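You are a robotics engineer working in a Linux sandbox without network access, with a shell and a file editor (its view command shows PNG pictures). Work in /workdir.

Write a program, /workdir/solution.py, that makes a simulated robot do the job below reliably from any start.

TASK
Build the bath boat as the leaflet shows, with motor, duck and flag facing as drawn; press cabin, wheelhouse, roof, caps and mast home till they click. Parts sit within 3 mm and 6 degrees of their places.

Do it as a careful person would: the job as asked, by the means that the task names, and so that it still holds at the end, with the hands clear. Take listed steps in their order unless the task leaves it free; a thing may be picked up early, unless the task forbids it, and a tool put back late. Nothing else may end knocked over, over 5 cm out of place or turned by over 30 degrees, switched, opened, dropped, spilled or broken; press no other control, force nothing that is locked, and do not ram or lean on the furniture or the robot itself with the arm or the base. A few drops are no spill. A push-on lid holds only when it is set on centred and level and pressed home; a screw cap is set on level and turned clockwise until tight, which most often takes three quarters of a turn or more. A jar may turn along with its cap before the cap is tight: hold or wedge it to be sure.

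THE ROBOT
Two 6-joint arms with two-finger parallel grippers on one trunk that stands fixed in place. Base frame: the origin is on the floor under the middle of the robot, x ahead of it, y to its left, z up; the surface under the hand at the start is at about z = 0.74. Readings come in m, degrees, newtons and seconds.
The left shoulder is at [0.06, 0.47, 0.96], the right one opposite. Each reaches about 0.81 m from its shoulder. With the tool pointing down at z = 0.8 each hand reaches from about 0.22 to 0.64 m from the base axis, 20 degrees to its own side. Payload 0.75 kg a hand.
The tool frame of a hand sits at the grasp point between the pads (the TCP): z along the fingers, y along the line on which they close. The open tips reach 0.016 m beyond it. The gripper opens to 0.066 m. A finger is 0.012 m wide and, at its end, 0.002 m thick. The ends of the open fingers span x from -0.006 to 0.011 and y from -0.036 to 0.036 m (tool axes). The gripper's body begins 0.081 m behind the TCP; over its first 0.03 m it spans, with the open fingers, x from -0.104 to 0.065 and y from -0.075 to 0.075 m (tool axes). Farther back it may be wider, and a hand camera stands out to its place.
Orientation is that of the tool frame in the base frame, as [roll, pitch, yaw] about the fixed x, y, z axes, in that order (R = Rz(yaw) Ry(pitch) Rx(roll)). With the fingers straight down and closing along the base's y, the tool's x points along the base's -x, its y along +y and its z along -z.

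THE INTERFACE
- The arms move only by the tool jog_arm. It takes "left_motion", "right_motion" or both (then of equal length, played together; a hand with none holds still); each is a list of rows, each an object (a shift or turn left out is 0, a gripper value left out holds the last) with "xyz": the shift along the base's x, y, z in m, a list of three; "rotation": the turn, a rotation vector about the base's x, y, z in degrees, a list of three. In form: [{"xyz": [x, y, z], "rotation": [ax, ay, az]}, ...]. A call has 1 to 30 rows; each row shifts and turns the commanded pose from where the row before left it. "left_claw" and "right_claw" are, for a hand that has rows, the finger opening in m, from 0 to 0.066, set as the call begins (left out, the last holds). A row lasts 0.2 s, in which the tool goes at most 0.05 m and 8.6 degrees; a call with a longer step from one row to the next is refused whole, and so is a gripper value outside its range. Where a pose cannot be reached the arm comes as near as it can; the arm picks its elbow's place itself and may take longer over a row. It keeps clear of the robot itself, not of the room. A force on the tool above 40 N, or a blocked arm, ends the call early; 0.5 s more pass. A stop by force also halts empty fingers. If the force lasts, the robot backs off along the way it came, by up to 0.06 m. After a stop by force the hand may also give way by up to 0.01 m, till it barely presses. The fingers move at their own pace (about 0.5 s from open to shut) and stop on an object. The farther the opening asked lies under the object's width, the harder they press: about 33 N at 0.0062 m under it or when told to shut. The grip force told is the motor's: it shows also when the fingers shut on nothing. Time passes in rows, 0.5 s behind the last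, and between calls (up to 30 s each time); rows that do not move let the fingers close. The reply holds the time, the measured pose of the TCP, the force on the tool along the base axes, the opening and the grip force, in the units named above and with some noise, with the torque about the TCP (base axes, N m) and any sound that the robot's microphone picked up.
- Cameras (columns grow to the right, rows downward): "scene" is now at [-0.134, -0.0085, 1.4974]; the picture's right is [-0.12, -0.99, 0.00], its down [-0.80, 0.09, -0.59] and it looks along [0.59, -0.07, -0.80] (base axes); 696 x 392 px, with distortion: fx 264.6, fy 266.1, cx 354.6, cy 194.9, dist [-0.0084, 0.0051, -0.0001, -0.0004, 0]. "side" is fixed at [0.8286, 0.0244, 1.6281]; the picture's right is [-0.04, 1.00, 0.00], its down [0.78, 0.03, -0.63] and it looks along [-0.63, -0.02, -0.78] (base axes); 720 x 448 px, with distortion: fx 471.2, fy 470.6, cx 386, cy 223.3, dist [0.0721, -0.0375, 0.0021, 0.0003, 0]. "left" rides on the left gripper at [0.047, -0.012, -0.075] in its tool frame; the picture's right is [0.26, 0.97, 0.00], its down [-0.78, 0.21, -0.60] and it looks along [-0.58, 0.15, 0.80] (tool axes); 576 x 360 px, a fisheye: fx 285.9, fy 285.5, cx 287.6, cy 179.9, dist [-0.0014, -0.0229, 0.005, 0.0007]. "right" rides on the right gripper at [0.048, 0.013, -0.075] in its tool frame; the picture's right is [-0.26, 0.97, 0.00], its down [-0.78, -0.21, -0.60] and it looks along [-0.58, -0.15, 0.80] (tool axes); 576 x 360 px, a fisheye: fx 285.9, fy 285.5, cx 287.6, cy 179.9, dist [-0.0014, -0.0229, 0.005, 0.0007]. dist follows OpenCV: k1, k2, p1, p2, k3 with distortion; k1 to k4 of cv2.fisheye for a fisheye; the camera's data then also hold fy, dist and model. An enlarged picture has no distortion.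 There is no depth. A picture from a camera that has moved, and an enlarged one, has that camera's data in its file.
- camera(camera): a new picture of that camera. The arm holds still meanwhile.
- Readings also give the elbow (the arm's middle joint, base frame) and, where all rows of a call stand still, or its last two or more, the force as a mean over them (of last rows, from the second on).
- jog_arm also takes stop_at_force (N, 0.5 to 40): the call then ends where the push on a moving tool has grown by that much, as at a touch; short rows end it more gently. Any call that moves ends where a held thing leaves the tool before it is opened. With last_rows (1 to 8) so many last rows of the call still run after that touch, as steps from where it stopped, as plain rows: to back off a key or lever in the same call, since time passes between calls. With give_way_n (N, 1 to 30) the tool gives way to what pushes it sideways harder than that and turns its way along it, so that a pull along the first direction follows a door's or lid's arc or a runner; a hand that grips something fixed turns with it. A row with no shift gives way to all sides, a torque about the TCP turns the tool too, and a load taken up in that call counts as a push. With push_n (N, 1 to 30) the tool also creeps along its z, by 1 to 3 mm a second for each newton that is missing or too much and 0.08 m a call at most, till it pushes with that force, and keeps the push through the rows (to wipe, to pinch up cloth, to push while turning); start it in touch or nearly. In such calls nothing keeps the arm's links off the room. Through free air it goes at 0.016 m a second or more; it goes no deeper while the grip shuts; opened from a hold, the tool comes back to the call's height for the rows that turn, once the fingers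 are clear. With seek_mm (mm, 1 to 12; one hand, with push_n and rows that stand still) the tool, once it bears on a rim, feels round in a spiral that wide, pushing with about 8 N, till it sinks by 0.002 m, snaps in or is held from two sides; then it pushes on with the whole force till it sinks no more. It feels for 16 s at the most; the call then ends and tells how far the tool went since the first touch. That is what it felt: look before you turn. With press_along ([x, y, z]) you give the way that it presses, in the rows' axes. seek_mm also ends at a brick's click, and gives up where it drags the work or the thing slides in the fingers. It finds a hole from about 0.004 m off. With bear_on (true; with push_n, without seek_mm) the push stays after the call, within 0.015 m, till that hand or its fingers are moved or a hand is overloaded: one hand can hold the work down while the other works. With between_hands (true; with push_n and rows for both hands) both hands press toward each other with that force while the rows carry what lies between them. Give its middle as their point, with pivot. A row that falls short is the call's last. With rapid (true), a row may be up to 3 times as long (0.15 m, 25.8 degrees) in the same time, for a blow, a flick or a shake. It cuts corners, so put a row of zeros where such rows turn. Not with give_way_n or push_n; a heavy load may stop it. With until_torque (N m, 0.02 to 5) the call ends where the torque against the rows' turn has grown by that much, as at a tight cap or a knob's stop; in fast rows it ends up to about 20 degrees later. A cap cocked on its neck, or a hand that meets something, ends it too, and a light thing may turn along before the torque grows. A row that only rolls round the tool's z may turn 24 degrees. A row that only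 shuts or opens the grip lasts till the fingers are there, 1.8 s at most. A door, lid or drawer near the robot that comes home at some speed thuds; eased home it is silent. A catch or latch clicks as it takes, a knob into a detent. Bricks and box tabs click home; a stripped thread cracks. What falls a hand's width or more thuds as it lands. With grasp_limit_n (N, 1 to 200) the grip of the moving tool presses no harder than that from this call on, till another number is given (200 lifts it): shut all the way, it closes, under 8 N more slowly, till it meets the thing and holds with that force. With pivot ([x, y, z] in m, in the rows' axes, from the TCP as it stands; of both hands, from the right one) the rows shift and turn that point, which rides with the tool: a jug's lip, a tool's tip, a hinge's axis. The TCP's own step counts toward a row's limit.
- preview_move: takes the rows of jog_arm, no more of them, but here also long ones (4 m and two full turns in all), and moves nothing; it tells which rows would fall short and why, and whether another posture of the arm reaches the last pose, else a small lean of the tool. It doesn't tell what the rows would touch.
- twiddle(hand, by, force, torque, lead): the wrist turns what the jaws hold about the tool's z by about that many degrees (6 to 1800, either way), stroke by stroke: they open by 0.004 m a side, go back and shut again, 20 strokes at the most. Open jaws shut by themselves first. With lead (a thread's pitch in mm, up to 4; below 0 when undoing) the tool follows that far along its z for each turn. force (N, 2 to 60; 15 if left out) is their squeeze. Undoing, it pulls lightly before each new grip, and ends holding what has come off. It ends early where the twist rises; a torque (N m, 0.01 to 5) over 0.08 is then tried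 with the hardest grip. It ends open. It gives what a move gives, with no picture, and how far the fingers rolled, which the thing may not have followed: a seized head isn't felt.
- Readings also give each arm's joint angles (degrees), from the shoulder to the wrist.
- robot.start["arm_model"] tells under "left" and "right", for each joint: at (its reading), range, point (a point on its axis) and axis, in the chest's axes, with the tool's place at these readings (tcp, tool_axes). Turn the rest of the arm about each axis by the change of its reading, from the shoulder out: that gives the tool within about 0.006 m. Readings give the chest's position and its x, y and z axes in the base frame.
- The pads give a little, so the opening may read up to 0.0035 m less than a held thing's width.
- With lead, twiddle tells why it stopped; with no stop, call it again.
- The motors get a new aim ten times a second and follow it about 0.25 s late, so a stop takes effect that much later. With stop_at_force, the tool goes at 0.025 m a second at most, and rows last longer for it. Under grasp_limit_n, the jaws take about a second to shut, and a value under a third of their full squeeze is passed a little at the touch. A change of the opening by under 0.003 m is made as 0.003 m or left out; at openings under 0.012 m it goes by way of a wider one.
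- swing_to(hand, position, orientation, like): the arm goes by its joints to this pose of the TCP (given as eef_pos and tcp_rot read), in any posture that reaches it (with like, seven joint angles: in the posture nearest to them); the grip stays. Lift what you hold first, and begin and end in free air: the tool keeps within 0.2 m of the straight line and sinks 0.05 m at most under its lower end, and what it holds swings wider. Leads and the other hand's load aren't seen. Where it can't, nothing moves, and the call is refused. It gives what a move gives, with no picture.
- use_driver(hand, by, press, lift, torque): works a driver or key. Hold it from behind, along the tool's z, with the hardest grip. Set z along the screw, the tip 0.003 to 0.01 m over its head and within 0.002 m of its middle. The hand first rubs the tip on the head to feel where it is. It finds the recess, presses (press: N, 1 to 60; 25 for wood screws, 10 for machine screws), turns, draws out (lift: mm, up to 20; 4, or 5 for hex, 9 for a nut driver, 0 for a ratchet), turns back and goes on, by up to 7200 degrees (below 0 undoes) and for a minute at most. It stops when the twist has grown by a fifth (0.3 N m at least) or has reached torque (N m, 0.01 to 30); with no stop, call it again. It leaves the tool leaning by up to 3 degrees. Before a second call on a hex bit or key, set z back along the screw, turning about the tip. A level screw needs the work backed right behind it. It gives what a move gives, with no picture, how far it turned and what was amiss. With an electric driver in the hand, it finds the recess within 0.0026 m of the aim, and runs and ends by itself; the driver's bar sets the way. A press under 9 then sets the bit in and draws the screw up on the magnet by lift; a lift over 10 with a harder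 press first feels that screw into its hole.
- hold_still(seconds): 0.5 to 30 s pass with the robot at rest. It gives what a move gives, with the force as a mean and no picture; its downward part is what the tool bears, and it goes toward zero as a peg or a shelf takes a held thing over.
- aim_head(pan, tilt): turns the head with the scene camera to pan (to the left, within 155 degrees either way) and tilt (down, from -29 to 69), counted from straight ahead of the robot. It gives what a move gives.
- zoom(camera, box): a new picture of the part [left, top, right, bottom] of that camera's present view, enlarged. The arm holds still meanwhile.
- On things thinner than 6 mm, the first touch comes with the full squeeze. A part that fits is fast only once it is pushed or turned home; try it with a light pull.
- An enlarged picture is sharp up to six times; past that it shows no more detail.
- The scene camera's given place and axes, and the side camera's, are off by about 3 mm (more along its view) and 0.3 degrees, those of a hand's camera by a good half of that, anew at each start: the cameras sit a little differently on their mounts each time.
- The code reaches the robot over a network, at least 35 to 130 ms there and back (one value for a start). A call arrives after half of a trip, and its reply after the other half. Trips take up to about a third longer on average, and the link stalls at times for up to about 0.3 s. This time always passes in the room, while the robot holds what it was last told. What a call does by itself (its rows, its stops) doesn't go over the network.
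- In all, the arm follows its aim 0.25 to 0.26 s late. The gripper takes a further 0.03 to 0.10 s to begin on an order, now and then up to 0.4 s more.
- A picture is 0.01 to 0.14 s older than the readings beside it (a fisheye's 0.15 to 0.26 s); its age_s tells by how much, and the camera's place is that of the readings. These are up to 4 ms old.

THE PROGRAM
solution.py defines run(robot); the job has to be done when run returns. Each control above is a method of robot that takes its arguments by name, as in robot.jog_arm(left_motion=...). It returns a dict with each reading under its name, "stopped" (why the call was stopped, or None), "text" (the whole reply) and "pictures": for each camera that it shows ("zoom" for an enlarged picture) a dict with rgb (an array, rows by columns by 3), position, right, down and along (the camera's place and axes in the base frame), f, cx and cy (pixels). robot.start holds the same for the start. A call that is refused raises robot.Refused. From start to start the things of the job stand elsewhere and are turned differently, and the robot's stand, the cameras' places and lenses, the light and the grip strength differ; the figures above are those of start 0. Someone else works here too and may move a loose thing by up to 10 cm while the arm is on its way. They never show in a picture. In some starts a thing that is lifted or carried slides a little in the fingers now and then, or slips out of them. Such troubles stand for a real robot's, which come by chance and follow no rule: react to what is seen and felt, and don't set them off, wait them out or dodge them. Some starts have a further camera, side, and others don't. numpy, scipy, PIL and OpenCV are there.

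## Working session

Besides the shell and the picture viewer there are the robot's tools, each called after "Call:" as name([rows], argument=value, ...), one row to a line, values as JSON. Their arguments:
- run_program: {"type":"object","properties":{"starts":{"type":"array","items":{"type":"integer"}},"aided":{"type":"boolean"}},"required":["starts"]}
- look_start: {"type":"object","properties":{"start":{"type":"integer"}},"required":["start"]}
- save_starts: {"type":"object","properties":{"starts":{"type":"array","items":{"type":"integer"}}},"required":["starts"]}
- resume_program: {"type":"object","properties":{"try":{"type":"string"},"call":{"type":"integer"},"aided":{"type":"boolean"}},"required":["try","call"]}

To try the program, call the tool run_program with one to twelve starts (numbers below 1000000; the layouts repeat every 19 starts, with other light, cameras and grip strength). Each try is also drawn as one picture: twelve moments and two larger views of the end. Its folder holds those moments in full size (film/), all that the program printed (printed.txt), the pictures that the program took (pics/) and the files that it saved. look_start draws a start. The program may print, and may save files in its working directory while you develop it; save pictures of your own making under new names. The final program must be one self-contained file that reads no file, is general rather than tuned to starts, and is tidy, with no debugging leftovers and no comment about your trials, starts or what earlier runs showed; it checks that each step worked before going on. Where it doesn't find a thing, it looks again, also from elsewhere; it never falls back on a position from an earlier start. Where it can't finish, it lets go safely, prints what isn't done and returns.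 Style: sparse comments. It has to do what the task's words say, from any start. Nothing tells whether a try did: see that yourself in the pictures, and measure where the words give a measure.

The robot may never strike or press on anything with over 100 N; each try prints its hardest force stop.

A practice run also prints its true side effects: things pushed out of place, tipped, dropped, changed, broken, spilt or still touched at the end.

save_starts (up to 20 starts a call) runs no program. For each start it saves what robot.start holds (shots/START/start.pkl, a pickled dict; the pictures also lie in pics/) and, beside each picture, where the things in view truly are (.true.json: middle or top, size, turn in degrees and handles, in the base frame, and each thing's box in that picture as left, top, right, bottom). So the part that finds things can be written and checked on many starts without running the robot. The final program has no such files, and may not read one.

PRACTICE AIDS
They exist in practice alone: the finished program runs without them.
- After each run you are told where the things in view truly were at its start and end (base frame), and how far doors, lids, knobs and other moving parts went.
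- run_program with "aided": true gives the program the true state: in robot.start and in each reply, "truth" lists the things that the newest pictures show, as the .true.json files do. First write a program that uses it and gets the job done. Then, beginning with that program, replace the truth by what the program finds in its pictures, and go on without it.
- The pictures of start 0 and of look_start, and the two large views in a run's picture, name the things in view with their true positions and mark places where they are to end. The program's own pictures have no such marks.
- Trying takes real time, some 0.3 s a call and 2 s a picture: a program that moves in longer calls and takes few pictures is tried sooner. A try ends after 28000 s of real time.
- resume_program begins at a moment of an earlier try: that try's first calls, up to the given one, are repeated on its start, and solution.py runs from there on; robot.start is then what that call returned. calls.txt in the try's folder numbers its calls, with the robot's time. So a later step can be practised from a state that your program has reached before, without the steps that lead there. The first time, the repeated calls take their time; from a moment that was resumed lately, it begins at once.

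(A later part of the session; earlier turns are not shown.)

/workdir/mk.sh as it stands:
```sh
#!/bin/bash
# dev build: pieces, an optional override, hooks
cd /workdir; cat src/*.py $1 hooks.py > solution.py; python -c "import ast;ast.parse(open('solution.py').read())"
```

```bash
cd /workdir; ./mk.sh exp/drops.py; wc -l solution.py; cat hooks.py | head -120
```

```text
2981 solution.py


# ---- dev hooks
import pickle, time, traceback, os
from PIL import Image
np.set_printoptions(precision=2, suppress=True, linewidth=220)
LOG = open("log.txt", "w")
STATE = dict(n=0, calls=0, fits=[], reply=None)
def log(*a): print(f"[{STATE['calls']}]", *a, file=LOG, flush=True)
class Proxy:
    def __init__(s, robot): s._r = robot; s.start = robot.start; s.Refused = robot.Refused
    def __getattr__(s, name):
        f = getattr(s._r, name)
        def call(**k):
            STATE['calls'] += 1
            r = f(**k); STATE['reply'] = r
            if name == 'jog_arm':
                known = ('stops so far', 'time_s', 'left_', 'right_', 'chest', 'head pan', 'left joints', 'right joints')
                extra = [l for l in r['text'].split('\n') if not l.startswith(known)]
                if extra or r['stopped']: log('   TEXT', r['stopped'], extra)
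            return r
        return call
def wrap_method(cls, name, after=None, before=None):
    old = getattr(cls, name)
    def new(self, *a, **k):
        if before: before(self, *a, **k)
        r = old(self, *a, **k)
        if after: after(self, r, *a, **k)
        return r
    setattr(cls, name, new)
def mmdeg(d): return np.round(d[:3] / MM, 1).tolist(), np.round(d[3:] / DEG, 1).tolist()
def after_follow(s, r, path, pace=0.04, touching=False):
    e = gap(s.kin.forward(path[-1]), s.kin.forward(s.tool.q))
    log(f"  {s.name[0]} go p{np.round(s.tool.T[:3, 3], 4).tolist()} off", *mmdeg(e), 'F', np.round(s.force).astype(int).tolist(), f'w{s.width * 1000:.1f}',
        'T' * touching, 'q', np.round(s.tool.q / DEG).astype(int).tolist() if pace > .02 else ''.join('-0+'[int(round(t)) + 1] for t in s.taken))
wrap_method(Arm, 'follow', after_follow)
SENDS = []
def before_send(s, orders, **k): STATE['pre'] = (s.order, s.tool.q, s.sag, time.process_time())
def after_send(s, r, orders, **k): SENDS.append(dict(arm=s.name, call=STATE['calls'], pre=STATE['pre'], orders=np.array(orders), q=s.tool.q, force=s.force, t=STATE['reply']['time_s'], held=s.held and s.held.name, opts=k, want=STATE.pop('want', None)))
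wrap_method(Arm, 'send', after_send, before_send)
wrap_method(Arm, 'follow', None, lambda s, path, pace=0.04, touching=False: STATE.update(want=(path[-1], touching, pace)))
wrap_method(Arm, 'grip', lambda s, r, w: log(f"  {s.name[0]} grip {w * 1000:.1f} -> {s.width * 1000:.1f} F", np.round(s.force).astype(int).tolist(), STATE['reply'][s.name + '_finger_force']))
def after_track(s, fit, view, camera, group, hiding, beat=0):
    if fit is None: return
    name = getattr(group[0], 'name', 'fingers')
    STATE['fits'].append((name, fit, view.project(fit.outline.P)[0] if False else fit.outline.locate(fit.drawing.view)[1] * view.f / fit.drawing.view.f, group))
    log(f"    fit {name:12} {'ok ' if fit.taken else 'BAD'} e{fit.edges:.2f} p{fit.paint:.1f} n{fit.length} m{fit.change @ fit.prior @ fit.change:.0f}", *mmdeg(fit.change))
wrap_method(Bench, 'track', after_track)
def before_look(s, arm, *focus):
    STATE['fits'] = []; STATE['n'] += 1; log(f"  LOOK {STATE['n']} {arm.name[0]}", [t.name for t in focus])
    STATE['t0'] = time.process_time()
TRUE = {'hull': 'toy boat hull', 'motor': 'clockwork motor', 'ballast': 'ballast weight', 'paddle wheel': 'paddle wheel', 'cabin': 'boat cabin', 'deck': 'upper deck', 'duck': 'duck captain', 'wheelhouse': 'wheelhouse', 'roof': 'wheelhouse roof', 'funnel': 'boat funnel', 'cap': 'funnel cap', 'life ring': 'toy life ring', 'mast': 'flag mast'}
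def after_look(s, seen, arm, *focus):
    view = s.view; view.T = arm.camera.T
    im = np.ascontiguousarray(view.rgb).copy()
    im = cv2.resize(im, None, fx=1.5, fy=1.5, interpolation=cv2.INTER_CUBIC)
    taken = {id(g[0]): f.taken for _, f, _, g in STATE['fits']}
    items = [t for t in s.things if t.known and t is not s.arms[arm is s.arms[0]].held] + arm.fingers
    for t in items:
        if visible_share(view, [t.body], []) == 0: continue
        o = Drawing(view, [t.body] + in_line(view, t.body, [u.body for u in items if u is not t]), 1, 200).outline(120)
        col = {True: (0, 255, 0), False: (255, 0, 0), None: (0, 255, 255)}[taken.get(id(t))]
        for p in (view.project(o.P)[0] + .5) * 1.5 - .5:
            cv2.circle(im, (int(p[0] * 16), int(p[1] * 16)), 10, col, -1, cv2.LINE_AA, 4)
    cv2.putText(im, f"{STATE['n']} {arm.name} call {STATE['calls']}", (3, 16), 0, 0.6, (255, 255, 0), 2)
    Image.fromarray(im).save(f"look{STATE['n']:03d}.jpg", quality=88)
    pickle.dump(dict(T=view.T, f=view.f, centre=view.centre, arm=arm.name, width=arm.width, tool=arm.tool.T, q=arm.tool.q, call=STATE['calls'],
                     jpg=cv2.imencode('.png', view.rgb)[1], truth=STATE['reply'].get('truth'), held=arm.held and s.things.index(arm.held),
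                     things=[(t.name, t.T, t.known, t.built) for t in s.things]), open(f"look{STATE['n']:03d}.pkl", 'wb'))
    tr = STATE['reply'].get('truth') or []
    for t in set(focus) & set(seen):
        c = [u for u in tr if u['name'] == TRUE[t.name]]
        H = t.relative_to(arm.tool); sd = np.sqrt(np.diag(H @ s.belief.P @ H.T))
        u = min(c, key=lambda u: norm(u['centre'] - t.middle)) if c else None
        log(f"    = {t.name} at", np.round(t.middle, 4).tolist(), f"yaw {heading(t.T) / DEG:.1f} tilt {angle(t.T[:3, 2], EZ) / DEG:.1f} sd", *mmdeg(sd),
            *(['true', u['centre'], u['yaw'], u['tilt']] if u else []))
    if s.caution: log('    offsets', arm.tool.offsets / DEG, 'cam', *mmdeg(gap(arm.mount, arm.camera.local)), f"cpu {time.process_time() - STATE['t0']:.1f}")
wrap_method(Bench, 'look', after_look, before_look)
wrap_method(Bench, 'search', lambda s, r, view, t, *a: log('  search', t.name, t.known, np.round(t.middle, 3).tolist(), f"tilt {angle(t.T[:3, 2], EZ) / DEG:.0f}"))
wrap_method(Bench, 'weigh', lambda s, r, view, t, *a: log('  weigh', t.name, t.known, np.round(t.middle, 3).tolist(), f"tilt {angle(t.T[:3, 2], EZ) / DEG:.0f}"), lambda s, view, t, *a: log('  before', t.name, t.known, np.round(t.middle, 3).tolist()))
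wrap_method(Bench, 'find_again', lambda s, r, view, arm, t, first: log('    find_again', t.name, bool(r and r.taken)))
wrap_method(Bench, 'lose', None, lambda s, t: log('LOSE', t.name))
wrap_method(Bench, 'turn_to', None, lambda s, v, a, t, T: log('    turn_to', t.name, *mmdeg(gap(t.T, T))))
def after_overview(s, view, *a): Image.fromarray(view.rgb).save(f"over{STATE['calls']:04d}.jpg", quality=85)
wrap_method(Bench, 'overview', after_overview)
_trouble = Trouble.__init__
def trouble_init(s, *a): log('TROUBLE', *a); _trouble(s, *a)
Trouble.__init__ = trouble_init
def after_plan(s, m, part, seat):
    if not m: return log('NOPLAN', part.name)
    log(f"PLAN {part.name} {m.arm.name} final {m.final} cost {m.cost:.1f} lean {angle((part.T @ m.grasp)[:3, 2], -EZ) / DEG:.0f}->{angle((m.goal @ m.grasp)[:3, 2], -EZ) / DEG:.0f} w{m.width * 1000:.0f} goal", np.round(m.goal[:3, 3], 3).tolist(), 'hold' * bool(s.hold), f't {STATE["reply"]["time_s"] if "time_s" in STATE["reply"] else 0}')
if 'Builder' in globals():
    wrap_method(Builder, 'next_move', after_plan)
    wrap_method(Builder, 'pick', None, lambda s, p, m: log('PICK', p.name))
    wrap_method(Builder, 'insert', lambda s, r, p, *a: log('PUT done, snapped', p.snapped), lambda s, p, m, seat: log('PUT', p.name))
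    wrap_method(Builder, 'set_down', None, lambda s, p, m: log('SETDOWN', p.name))
    wrap_method(Builder, 'tow', lambda s, r, rel: log('TOW done', r), lambda s, rel: log('TOW', np.round(s.hull.middle, 3).tolist()))
    wrap_method(Builder, 'berth', lambda s, r: log('BERTH done', np.round(s.hull.middle, 3).tolist()), lambda s: log('BERTH'))
    wrap_method(Builder, 'let_go', None, lambda s: log('LETGO'))
    wrap_method(Builder, 'dragged', None, lambda s, pl: log('  DRAG', np.round(pl.offset / MM, 1).tolist()))
    wrap_method(Builder, 'sits', lambda s, r, p, seat, play=0: log('SITS', p.name, r, *mmdeg(s.misfit(p, seat))))
    wrap_method(Builder, 'install', lambda s, r, seat: STATE.setdefault('done', []).append(seat.kind.name))
    wrap_method(Placing, '__init__', lambda s, r, *a: STATE.update(placing=s))
    wrap_method(Builder, 'release', None, lambda s, pl: (log(f'  RELEASE at {pl.height * 1000:.1f}'), STATE.update(placing=None)))
    def hh(s): return f"h {STATE['placing'].height * 1000:.1f}" if STATE.get('placing') and s.held else ''
    def lateral(s): return mmdeg(np.r_[STATE['placing'].offset, s.miss(*STATE['placing'].aim(0), s.tool.q)[0][3:]])
    def after_steer(s, r, goal, point=np.zeros(3), *a, **k):
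        if r: log('      miss', *mmdeg(s.miss(goal, point, s.tool.q)[0]), hh(s))
    wrap_method(Arm, 'steer', after_steer)
    wrap_method(Arm, 'press', lambda s, r, f: log(f'  press {f}', np.round(s.force, 1).tolist(), hh(s), lateral(s), f'w{s.width * 1000:.1f}', 'CLICK' * s.clicked))
    wrap_method(Arm, 'shake', lambda s, r, p, f: log(f'  shake {f}', np.round(s.force).tolist(), hh(s), lateral(s), 'CLICK' * s.clicked))
    wrap_method(Builder, 'engage', lambda s, r, pl: log('  ENGAGED aside', pl.aside / MM), lambda s, pl: log(f'  ENGAGE entry {pl.entry * 1000:.1f}'))
    # checkpoints
    import io
    def singletons():
        d = {}
        for n, v in globals().items():
            if isinstance(v, (Kind, Shape, type)) : d[n] = v
            if isinstance(v, Kind): d[n + '.shape'] = v.shape
        for i, v in enumerate(BOARDS): d[f'B{i}'] = v; d[f'B{i}.shape'] = v.shape
```

Call:
run_program(starts=[20,21,22,23,24,25,26,27], aided=true)

```text
start 20: the program ran to its end; ended at 1795 s after 952 calls; force stops 0; side effects: none; picture: runs/052_start20/film.png
truly, at the start (base frame, m): toy boat hull middle [0.501, -0.048, 0.763], turned 120.0 degrees; ballast weight middle [0.445, 0.139, 0.751], turned 173.0 degrees; clockwork motor middle [0.562, 0.182, 0.752], turned 64.0 degrees; paddle wheel middle [0.53, 0.287, 0.775], turned 56.0 degrees; upper deck middle [0.329, 0.348, 0.759], turned -97.0 degrees; duck captain middle [0.451, 0.22, 0.761], turned 68.0 degrees; boat funnel middle [0.423, -0.225, 0.766], turned -109.0 degrees; boat funnel middle [0.531, -0.359, 0.766], turned 65.0 degrees; toy life ring middle [0.357, -0.217, 0.75], turned -98.0 degrees; boat cabin middle [0.418, 0.338, 0.787], turned -97.0 degrees; wheelhouse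 middle [0.334, 0.179, 0.765], turned -86.0 degrees; wheelhouse roof middle [0.448, -0.451, 0.755], turned -137.0 degrees; funnel cap middle [0.508, -0.304, 0.754], turned 3.0 degrees; funnel cap middle [0.565, -0.416, 0.752], turned 109.0 degrees; flag mast middle [0.46, -0.339, 0.754], turned 117.0 degrees; boat parts board middle [0.418, 0.293, 0.747], turned -97.0 degrees
truly, at the end (base frame, m): toy boat hull middle [0.33, -0.021, 0.763], turned -91.0 degrees; ballast weight middle [0.329, -0.04, 0.769], turned -112.0 degrees; clockwork motor middle [0.33, 0.009, 0.77], turned -91.0 degrees; paddle wheel middle [0.333, 0.091, 0.774], turned -91.0 degrees; upper deck middle [0.33, -0.014, 0.807], turned -91.0 degrees; duck captain middle [0.33, -0.049, 0.824], turned -91.0 degrees; boat funnel middle [0.331, 0.027, 0.822], turned -109.0 degrees; boat funnel middle [0.33, -0.003, 0.822], turned 66.0 degrees; toy life ring middle [0.322, -0.118, 0.785], turned 110.0 degrees; boat cabin middle [0.33, -0.014, 0.81], turned -91.0 degrees; wheelhouse middle [0.329, -0.048, 0.825], turned 90.0 degrees; wheelhouse roof middle [0.329, -0.048, 0.848], turned -90.0 degrees; funnel cap middle [0.33, 0.026, 0.847], turned -99.0 degrees; funnel cap middle [0.33, -0.004, 0.847], turned -142.0 degrees; flag mast middle [0.458, -0.341, 0.754], turned 116.0 degrees; boat trim board middle [0.418, -0.347, 0.752], turned -86.0 degrees
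The boat is not finished: the life ring is not in place (no way to take the life ring to its place). Not fitted: life ring, mast.
done 12 calls 952 looks 146 real 2028s cpu 267s

start 21: the program ran to its end; ended at 1757 s after 1029 calls; force stops 0; side effects: none; picture: runs/052_start21/film.png
truly, at the start (base frame, m): toy boat hull middle [0.435, -0.126, 0.763], turned 162.0 degrees; ballast weight middle [0.464, 0.109, 0.763], turned -50.0 degrees; clockwork motor middle [0.5, 0.354, 0.761], turned 138.0 degrees; paddle wheel middle [0.362, 0.223, 0.775], turned -175.0 degrees; upper deck middle [0.265, 0.265, 0.759], turned -87.0 degrees; duck captain middle [0.414, 0.236, 0.761], turned 103.0 degrees; boat funnel middle [0.469, -0.484, 0.766], turned 63.0 degrees; boat funnel middle [0.441, -0.347, 0.766], turned 78.0 degrees; toy life ring middle [0.313, -0.368, 0.753], turned -164.0 degrees; boat cabin middle [0.341, 0.354, 0.776], turned -93.0 degrees; wheelhouse middle [0.343, 0.134, 0.765], turned 25.0 degrees; wheelhouse roof middle [0.321, -0.305, 0.755], turned -72.0 degrees; funnel cap middle [0.341, -0.451, 0.754], turned -139.0 degrees; funnel cap middle [0.406, -0.401, 0.754], turned 112.0 degrees; flag mast middle [0.413, -0.484, 0.751], turned -24.0 degrees; boat parts board middle [0.363, 0.226, 0.747], turned -87.0 degrees
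truly, at the end (base frame, m): toy boat hull middle [0.328, -0.016, 0.763], turned -151.0 degrees; ballast weight middle [0.311, -0.025, 0.769], turned -107.0 degrees; clockwork motor middle [0.353, -0.002, 0.77], turned -150.0 degrees; paddle wheel middle [0.426, 0.038, 0.774], turned -151.0 degrees; upper deck middle [0.335, -0.012, 0.807], turned -149.0 degrees; duck captain middle [0.304, -0.03, 0.824], turned -153.0 degrees; boat funnel middle [0.343, -0.008, 0.822], turned 128.0 degrees; boat funnel middle [0.369, 0.008, 0.822], turned 171.0 degrees; toy life ring middle [0.312, -0.367, 0.753], turned -164.0 degrees; boat cabin middle [0.334, -0.012, 0.81], turned -151.0 degrees; wheelhouse middle [0.305, -0.03, 0.825], turned 31.0 degrees; wheelhouse roof middle [0.305, -0.03, 0.848], turned 31.0 degrees; funnel cap middle [0.329, 0.153, 0.76], turned -91.0 degrees; funnel cap middle [0.369, 0.007, 0.847], turned -72.0 degrees; flag mast middle [0.411, -0.483, 0.751], turned -24.0 degrees; boat trim board middle [0.363, -0.38, 0.752], turned -93.0 degrees
The boat is not finished: the cap is not in place (forced drop). Not fitted: cap, life ring, mast.
done 11 calls 1029 looks 147 real 1907s cpu 176s

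start 22: the program ran to its end; ended at 3087 s after 1772 calls; force stops 0; side effects: none; picture: runs/052_start22/film.png
truly, at the start (base frame, m): toy boat hull middle [0.471, 0.05, 0.763], turned -104.0 degrees; ballast weight middle [0.394, 0.329, 0.763], turned -93.0 degrees; clockwork motor middle [0.461, 0.479, 0.756], turned -90.0 degrees; paddle wheel middle [0.478, 0.307, 0.775], turned -129.0 degrees; upper deck middle [0.285, 0.37, 0.759], turned -90.0 degrees; duck captain middle [0.398, 0.267, 0.761], turned -80.0 degrees; boat funnel middle [0.397, -0.345, 0.766], turned -21.0 degrees; boat funnel middle [0.409, -0.151, 0.758], turned 2.0 degrees; toy life ring middle [0.365, -0.395, 0.753], turned -68.0 degrees; boat cabin middle [0.376, 0.443, 0.776], turned -89.0 degrees; wheelhouse middle [0.32, 0.195, 0.764], turned -90.0 degrees; wheelhouse roof middle [0.481, -0.214, 0.755], turned 126.0 degrees; funnel cap middle [0.321, -0.206, 0.754], turned -12.0 degrees; funnel cap middle [0.436, -0.417, 0.754], turned -89.0 degrees; flag mast middle [0.511, -0.33, 0.76], turned 103.0 degrees; boat parts board middle [0.38, 0.325, 0.747], turned -90.0 degrees
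truly, at the end (base frame, m): toy boat hull middle [0.293, 0.015, 0.763], turned -91.0 degrees; ballast weight middle [0.292, -0.003, 0.769], turned 49.0 degrees; clockwork motor middle [0.294, 0.045, 0.77], turned -91.0 degrees; paddle wheel middle [0.296, 0.127, 0.774], turned 89.0 degrees; upper deck middle [0.293, 0.023, 0.807], turned -92.0 degrees; duck captain middle [0.292, -0.011, 0.824], turned -90.0 degrees; boat funnel middle [0.295, 0.063, 0.858], turned 178.0 degrees; boat funnel middle [0.294, 0.063, 0.822], turned -155.0 degrees; toy life ring middle [0.365, -0.395, 0.753], turned -68.0 degrees; boat cabin middle [0.293, 0.023, 0.81], turned -92.0 degrees; wheelhouse middle [0.292, -0.011, 0.825], turned 88.0 degrees; wheelhouse roof middle [0.292, -0.011, 0.848], turned 88.0 degrees; funnel cap middle [0.321, -0.206, 0.754], turned -12.0 degrees; funnel cap middle [0.436, -0.417, 0.754], turned -89.0 degrees; flag mast middle [0.511, -0.33, 0.76], turned 103.0 degrees; boat parts board middle [0.38, 0.325, 0.747], turned -90.0 degrees
The boat is not finished: the funnel is not in place (the funnel is not in sight). Not fitted: cap, cap, life ring, mast, funnel.
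done 9 calls 1772 looks 282 real 3621s cpu 341s

start 23: the program ran to its end; ended at 1141 s after 615 calls; force stops 0; side effects: none; picture: runs/052_start23/film.png
truly, at the start (base frame, m): toy boat hull middle [0.423, -0.094, 0.763], turned -150.0 degrees; ballast weight middle [0.427, 0.162, 0.763], turned -115.0 degrees; clockwork motor middle [0.498, 0.2, 0.764], turned 126.0 degrees; paddle wheel middle [0.338, 0.185, 0.775], turned 180.0 degrees; upper deck middle [0.268, 0.293, 0.759], turned -87.0 degrees; duck captain middle [0.473, 0.154, 0.761], turned 3.0 degrees; boat funnel middle [0.323, -0.233, 0.751], turned -179.0 degrees; boat funnel middle [0.384, -0.275, 0.766], turned -170.0 degrees; toy life ring middle [0.369, -0.426, 0.753], turned 175.0 degrees; boat cabin middle [0.358, 0.297, 0.787], turned -87.0 degrees; wheelhouse middle [0.454, 0.269, 0.765], turned -18.0 degrees; wheelhouse roof middle [0.312, -0.501, 0.755], turned 32.0 degrees; funnel cap middle [0.5, -0.299, 0.754], turned -89.0 degrees; funnel cap middle [0.375, -0.488, 0.754], turned -50.0 degrees; flag mast middle [0.433, -0.256, 0.748], turned 53.0 degrees; boat trim board middle [0.38, -0.385, 0.752], turned -90.0 degrees
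truly, at the end (base frame, m): toy boat hull middle [0.289, -0.018, 0.763], turned -88.0 degrees; ballast weight middle [0.29, -0.034, 0.777], turned -97.0 degrees; clockwork motor middle [0.288, 0.012, 0.77], turned -88.0 degrees; paddle wheel middle [0.352, 0.185, 0.775], turned 180.0 degrees; upper deck middle [0.268, 0.293, 0.759], turned -87.0 degrees; duck captain middle [0.473, 0.154, 0.761], turned 3.0 degrees; boat funnel middle [0.323, -0.233, 0.751], turned -179.0 degrees; boat funnel middle [0.384, -0.275, 0.766], turned -170.0 degrees; toy life ring middle [0.369, -0.426, 0.753], turned 175.0 degrees; boat cabin middle [0.358, 0.297, 0.787], turned -87.0 degrees; wheelhouse middle [0.454, 0.269, 0.765], turned -13.0 degrees; wheelhouse roof middle [0.312, -0.501, 0.755], turned 32.0 degrees; funnel cap middle [0.5, -0.299, 0.754], turned -89.0 degrees; funnel cap middle [0.375, -0.488, 0.754], turned -50.0 degrees; flag mast middle [0.433, -0.256, 0.748], turned 53.0 degrees; boat trim board middle [0.38, -0.385, 0.752], turned -90.0 degrees
The boat is not finished: the ballast is not in place (the ballast is not where it was). Not fitted: deck, paddle wheel, cabin, roof, cap, cap, life ring, duck, mast, wheelhouse, funnel, funnel, ballast.
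done 1 calls 615 looks 82 real 1125s cpu 223s

start 24: the program ran to its end; ended at 1685 s after 1041 calls; force stops 0; side effects: pb roof on the floor; picture: runs/052_start24/film.png
truly, at the start (base frame, m): toy boat hull middle [0.452, 0.014, 0.763], turned -126.0 degrees; ballast weight middle [0.55, 0.243, 0.763], turned 125.0 degrees; clockwork motor middle [0.515, 0.162, 0.752], turned 169.0 degrees; paddle wheel middle [0.498, 0.391, 0.775], turned -87.0 degrees; upper deck middle [0.329, 0.358, 0.759], turned -87.0 degrees; duck captain middle [0.607, 0.184, 0.749], turned -69.0 degrees; boat funnel middle [0.407, -0.23, 0.766], turned -81.0 degrees; boat funnel middle [0.339, -0.392, 0.766], turned 166.0 degrees; toy life ring middle [0.405, -0.397, 0.753], turned -124.0 degrees; boat cabin middle [0.419, 0.362, 0.787], turned -87.0 degrees; wheelhouse middle [0.352, 0.259, 0.765], turned -21.0 degrees; wheelhouse roof middle [0.347, -0.332, 0.755], turned 116.0 degrees; funnel cap middle [0.524, -0.303, 0.754], turned -164.0 degrees; funnel cap middle [0.466, -0.397, 0.754], turned 42.0 degrees; flag mast middle [0.556, -0.426, 0.748], turned -67.0 degrees; boat parts board middle [0.426, 0.317, 0.747], turned -87.0 degrees
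truly, at the end (base frame, m): toy boat hull middle [0.336, -0.042, 0.763], turned -89.0 degrees; ballast weight middle [0.336, -0.061, 0.769], turned -91.0 degrees; clockwork motor middle [0.335, -0.013, 0.77], turned -89.0 degrees; paddle wheel middle [0.334, 0.07, 0.774], turned 91.0 degrees; upper deck middle [0.336, -0.035, 0.807], turned -88.0 degrees; duck captain middle [0.337, -0.07, 0.823], turned -83.0 degrees; boat funnel middle [0.407, -0.232, 0.766], turned -80.0 degrees; boat funnel middle [0.34, -0.394, 0.766], turned 166.0 degrees; toy life ring middle [0.405, -0.399, 0.753], turned -124.0 degrees; boat cabin middle [0.336, -0.035, 0.809], turned -89.0 degrees; wheelhouse middle [0.337, -0.069, 0.825], turned 91.0 degrees; wheelhouse roof middle [0.416, 0.114, 0.007], turned -7.0 degrees; funnel cap middle [0.524, -0.304, 0.754], turned -164.0 degrees; funnel cap middle [0.467, -0.399, 0.754], turned 43.0 degrees; flag mast middle [0.556, -0.426, 0.748], turned -67.0 degrees; boat parts board middle [0.426, 0.317, 0.747], turned -87.0 degrees
The boat is not finished: the roof is not in place (the fingers missed the roof). Not fitted: roof, cap, cap, life ring, mast, funnel, funnel.
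done 7 calls 1041 looks 135 real 1675s cpu 152s

start 25: the program ran to its end; ended at 3024 s after 1684 calls; force stops 0; side effects: none; picture: runs/052_start25/film.png
truly, at the start (base frame, m): toy boat hull middle [0.406, 0.029, 0.763], turned 105.0 degrees; ballast weight middle [0.462, 0.299, 0.763], turned -173.0 degrees; clockwork motor middle [0.525, 0.245, 0.756], turned 2.0 degrees; paddle wheel middle [0.452, 0.406, 0.775], turned -97.0 degrees; upper deck middle [0.281, 0.4, 0.759], turned -97.0 degrees; duck captain middle [0.354, 0.299, 0.761], turned -156.0 degrees; boat funnel middle [0.377, -0.35, 0.766], turned 126.0 degrees; boat funnel middle [0.296, -0.181, 0.766], turned -175.0 degrees; toy life ring middle [0.432, -0.355, 0.753], turned 101.0 degrees; boat cabin middle [0.37, 0.389, 0.787], turned -97.0 degrees; wheelhouse middle [0.296, 0.277, 0.765], turned -138.0 degrees; wheelhouse roof middle [0.388, -0.179, 0.755], turned 154.0 degrees; funnel cap middle [0.362, -0.408, 0.754], turned -63.0 degrees; funnel cap middle [0.292, -0.374, 0.754], turned -90.0 degrees; flag mast middle [0.49, -0.399, 0.754], turned -100.0 degrees; boat trim board middle [0.38, -0.285, 0.752], turned -90.0 degrees
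truly, at the end (base frame, m): toy boat hull middle [0.293, -0.001, 0.763], turned -73.0 degrees; ballast weight middle [0.298, -0.019, 0.769], turned -1.0 degrees; clockwork motor middle [0.285, 0.028, 0.77], turned -73.0 degrees; paddle wheel middle [0.262, 0.107, 0.774], turned 107.0 degrees; upper deck middle [0.29, 0.006, 0.807], turned -74.0 degrees; duck captain middle [0.3, -0.027, 0.824], turned -72.0 degrees; boat funnel middle [0.288, 0.016, 0.822], turned 144.0 degrees; boat funnel middle [0.279, 0.045, 0.822], turned 155.0 degrees; toy life ring middle [0.432, -0.355, 0.753], turned 101.0 degrees; boat cabin middle [0.291, 0.006, 0.81], turned -74.0 degrees; wheelhouse middle [0.3, -0.027, 0.825], turned 106.0 degrees; wheelhouse roof middle [0.3, -0.027, 0.848], turned 16.0 degrees; funnel cap middle [0.297, -0.003, 0.816], turned 16.0 degrees; funnel cap middle [0.279, 0.045, 0.847], turned -165.0 degrees; flag mast middle [0.49, -0.399, 0.754], turned -100.0 degrees; boat parts board middle [0.37, 0.344, 0.747], turned -97.0 degrees
The boat is not finished: the cap is not in place (the cap is not in sight). Not fitted: cap, life ring, mast.
done 12 calls 1684 looks 282 real 3106s cpu 274s

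start 26: the program ran to its end; ended at 1471 s after 827 calls; force stops 0; side effects: none; picture: runs/052_start26/film.png
truly, at the start (base frame, m): toy boat hull middle [0.373, 0.024, 0.763], turned -85.0 degrees; ballast weight middle [0.413, 0.235, 0.763], turned 163.0 degrees; clockwork motor middle [0.259, 0.169, 0.752], turned 165.0 degrees; paddle wheel middle [0.417, 0.379, 0.775], turned 19.0 degrees; upper deck middle [0.217, 0.372, 0.759], turned -94.0 degrees; duck captain middle [0.27, 0.243, 0.761], turned -67.0 degrees; boat funnel middle [0.366, -0.202, 0.766], turned 39.0 degrees; boat funnel middle [0.432, -0.233, 0.766], turned -59.0 degrees; toy life ring middle [0.271, -0.18, 0.753], turned 178.0 degrees; boat cabin middle [0.307, 0.366, 0.787], turned -94.0 degrees; wheelhouse middle [0.321, 0.221, 0.765], turned -106.0 degrees; wheelhouse roof middle [0.335, -0.331, 0.755], turned -122.0 degrees; funnel cap middle [0.423, -0.358, 0.754], turned 18.0 degrees; funnel cap middle [0.411, -0.304, 0.754], turned 172.0 degrees; flag mast middle [0.29, -0.401, 0.746], turned -80.0 degrees; boat parts board middle [0.309, 0.321, 0.747], turned -94.0 degrees
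truly, at the end (base frame, m): toy boat hull middle [0.295, 0.003, 0.763], turned -59.0 degrees; ballast weight middle [0.304, -0.013, 0.769], turned 142.0 degrees; clockwork motor middle [0.28, 0.028, 0.77], turned -59.0 degrees; paddle wheel middle [0.239, 0.099, 0.774], turned -60.0 degrees; upper deck middle [0.291, 0.008, 0.807], turned -60.0 degrees; duck captain middle [0.308, -0.022, 0.824], turned -58.0 degrees; boat funnel middle [0.205, -0.035, 0.751], turned 117.0 degrees; boat funnel middle [0.27, 0.043, 0.822], turned -152.0 degrees; toy life ring middle [0.271, -0.18, 0.753], turned 178.0 degrees; boat cabin middle [0.291, 0.009, 0.81], turned -59.0 degrees; wheelhouse middle [0.308, -0.021, 0.825], turned 30.0 degrees; wheelhouse roof middle [0.308, -0.021, 0.848], turned -149.0 degrees; funnel cap middle [0.423, -0.358, 0.754], turned 18.0 degrees; funnel cap middle [0.411, -0.304, 0.754], turned 172.0 degrees; flag mast middle [0.29, -0.401, 0.746], turned -80.0 degrees; boat parts board middle [0.309, 0.322, 0.747], turned -93.0 degrees
The boat is not finished: the funnel is not in place (no way to take the funnel to its place). Not fitted: cap, cap, life ring, mast, funnel.
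done 9 calls 827 looks 131 real 1498s cpu 120s

start 27: the program ran to its end; ended at 3002 s after 1675 calls; force stops 0; side effects: pb funnel1 is still touched; picture: runs/052_start27/film.png
truly, at the start (base frame, m): toy boat hull middle [0.415, 0.067, 0.763], turned 110.0 degrees; ballast weight middle [0.408, 0.255, 0.763], turned 33.0 degrees; clockwork motor middle [0.36, 0.215, 0.752], turned 0.0 degrees; paddle wheel middle [0.441, 0.503, 0.771], turned 0.0 degrees; upper deck middle [0.277, 0.415, 0.759], turned -91.0 degrees; duck captain middle [0.495, 0.357, 0.761], turned -56.0 degrees; boat funnel middle [0.397, -0.138, 0.766], turned 114.0 degrees; boat funnel middle [0.443, -0.168, 0.766], turned 158.0 degrees; toy life ring middle [0.51, -0.297, 0.753], turned 71.0 degrees; boat cabin middle [0.408, 0.363, 0.776], turned 104.0 degrees; wheelhouse middle [0.316, 0.311, 0.765], turned -120.0 degrees; wheelhouse roof middle [0.336, -0.104, 0.752], turned -97.0 degrees; funnel cap middle [0.399, -0.369, 0.753], turned 141.0 degrees; funnel cap middle [0.297, -0.305, 0.754], turned -179.0 degrees; flag mast middle [0.322, -0.171, 0.754], turned -80.0 degrees; boat parts board middle [0.371, 0.369, 0.747], turned -91.0 degrees
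truly, at the end (base frame, m): 
The boat is not finished: the funnel is not in place (the funnel is not in sight). Not fitted: cap, cap, life ring, mast, funnel.
done 9 calls 1675 looks 273 real 3716s cpu 264s
```

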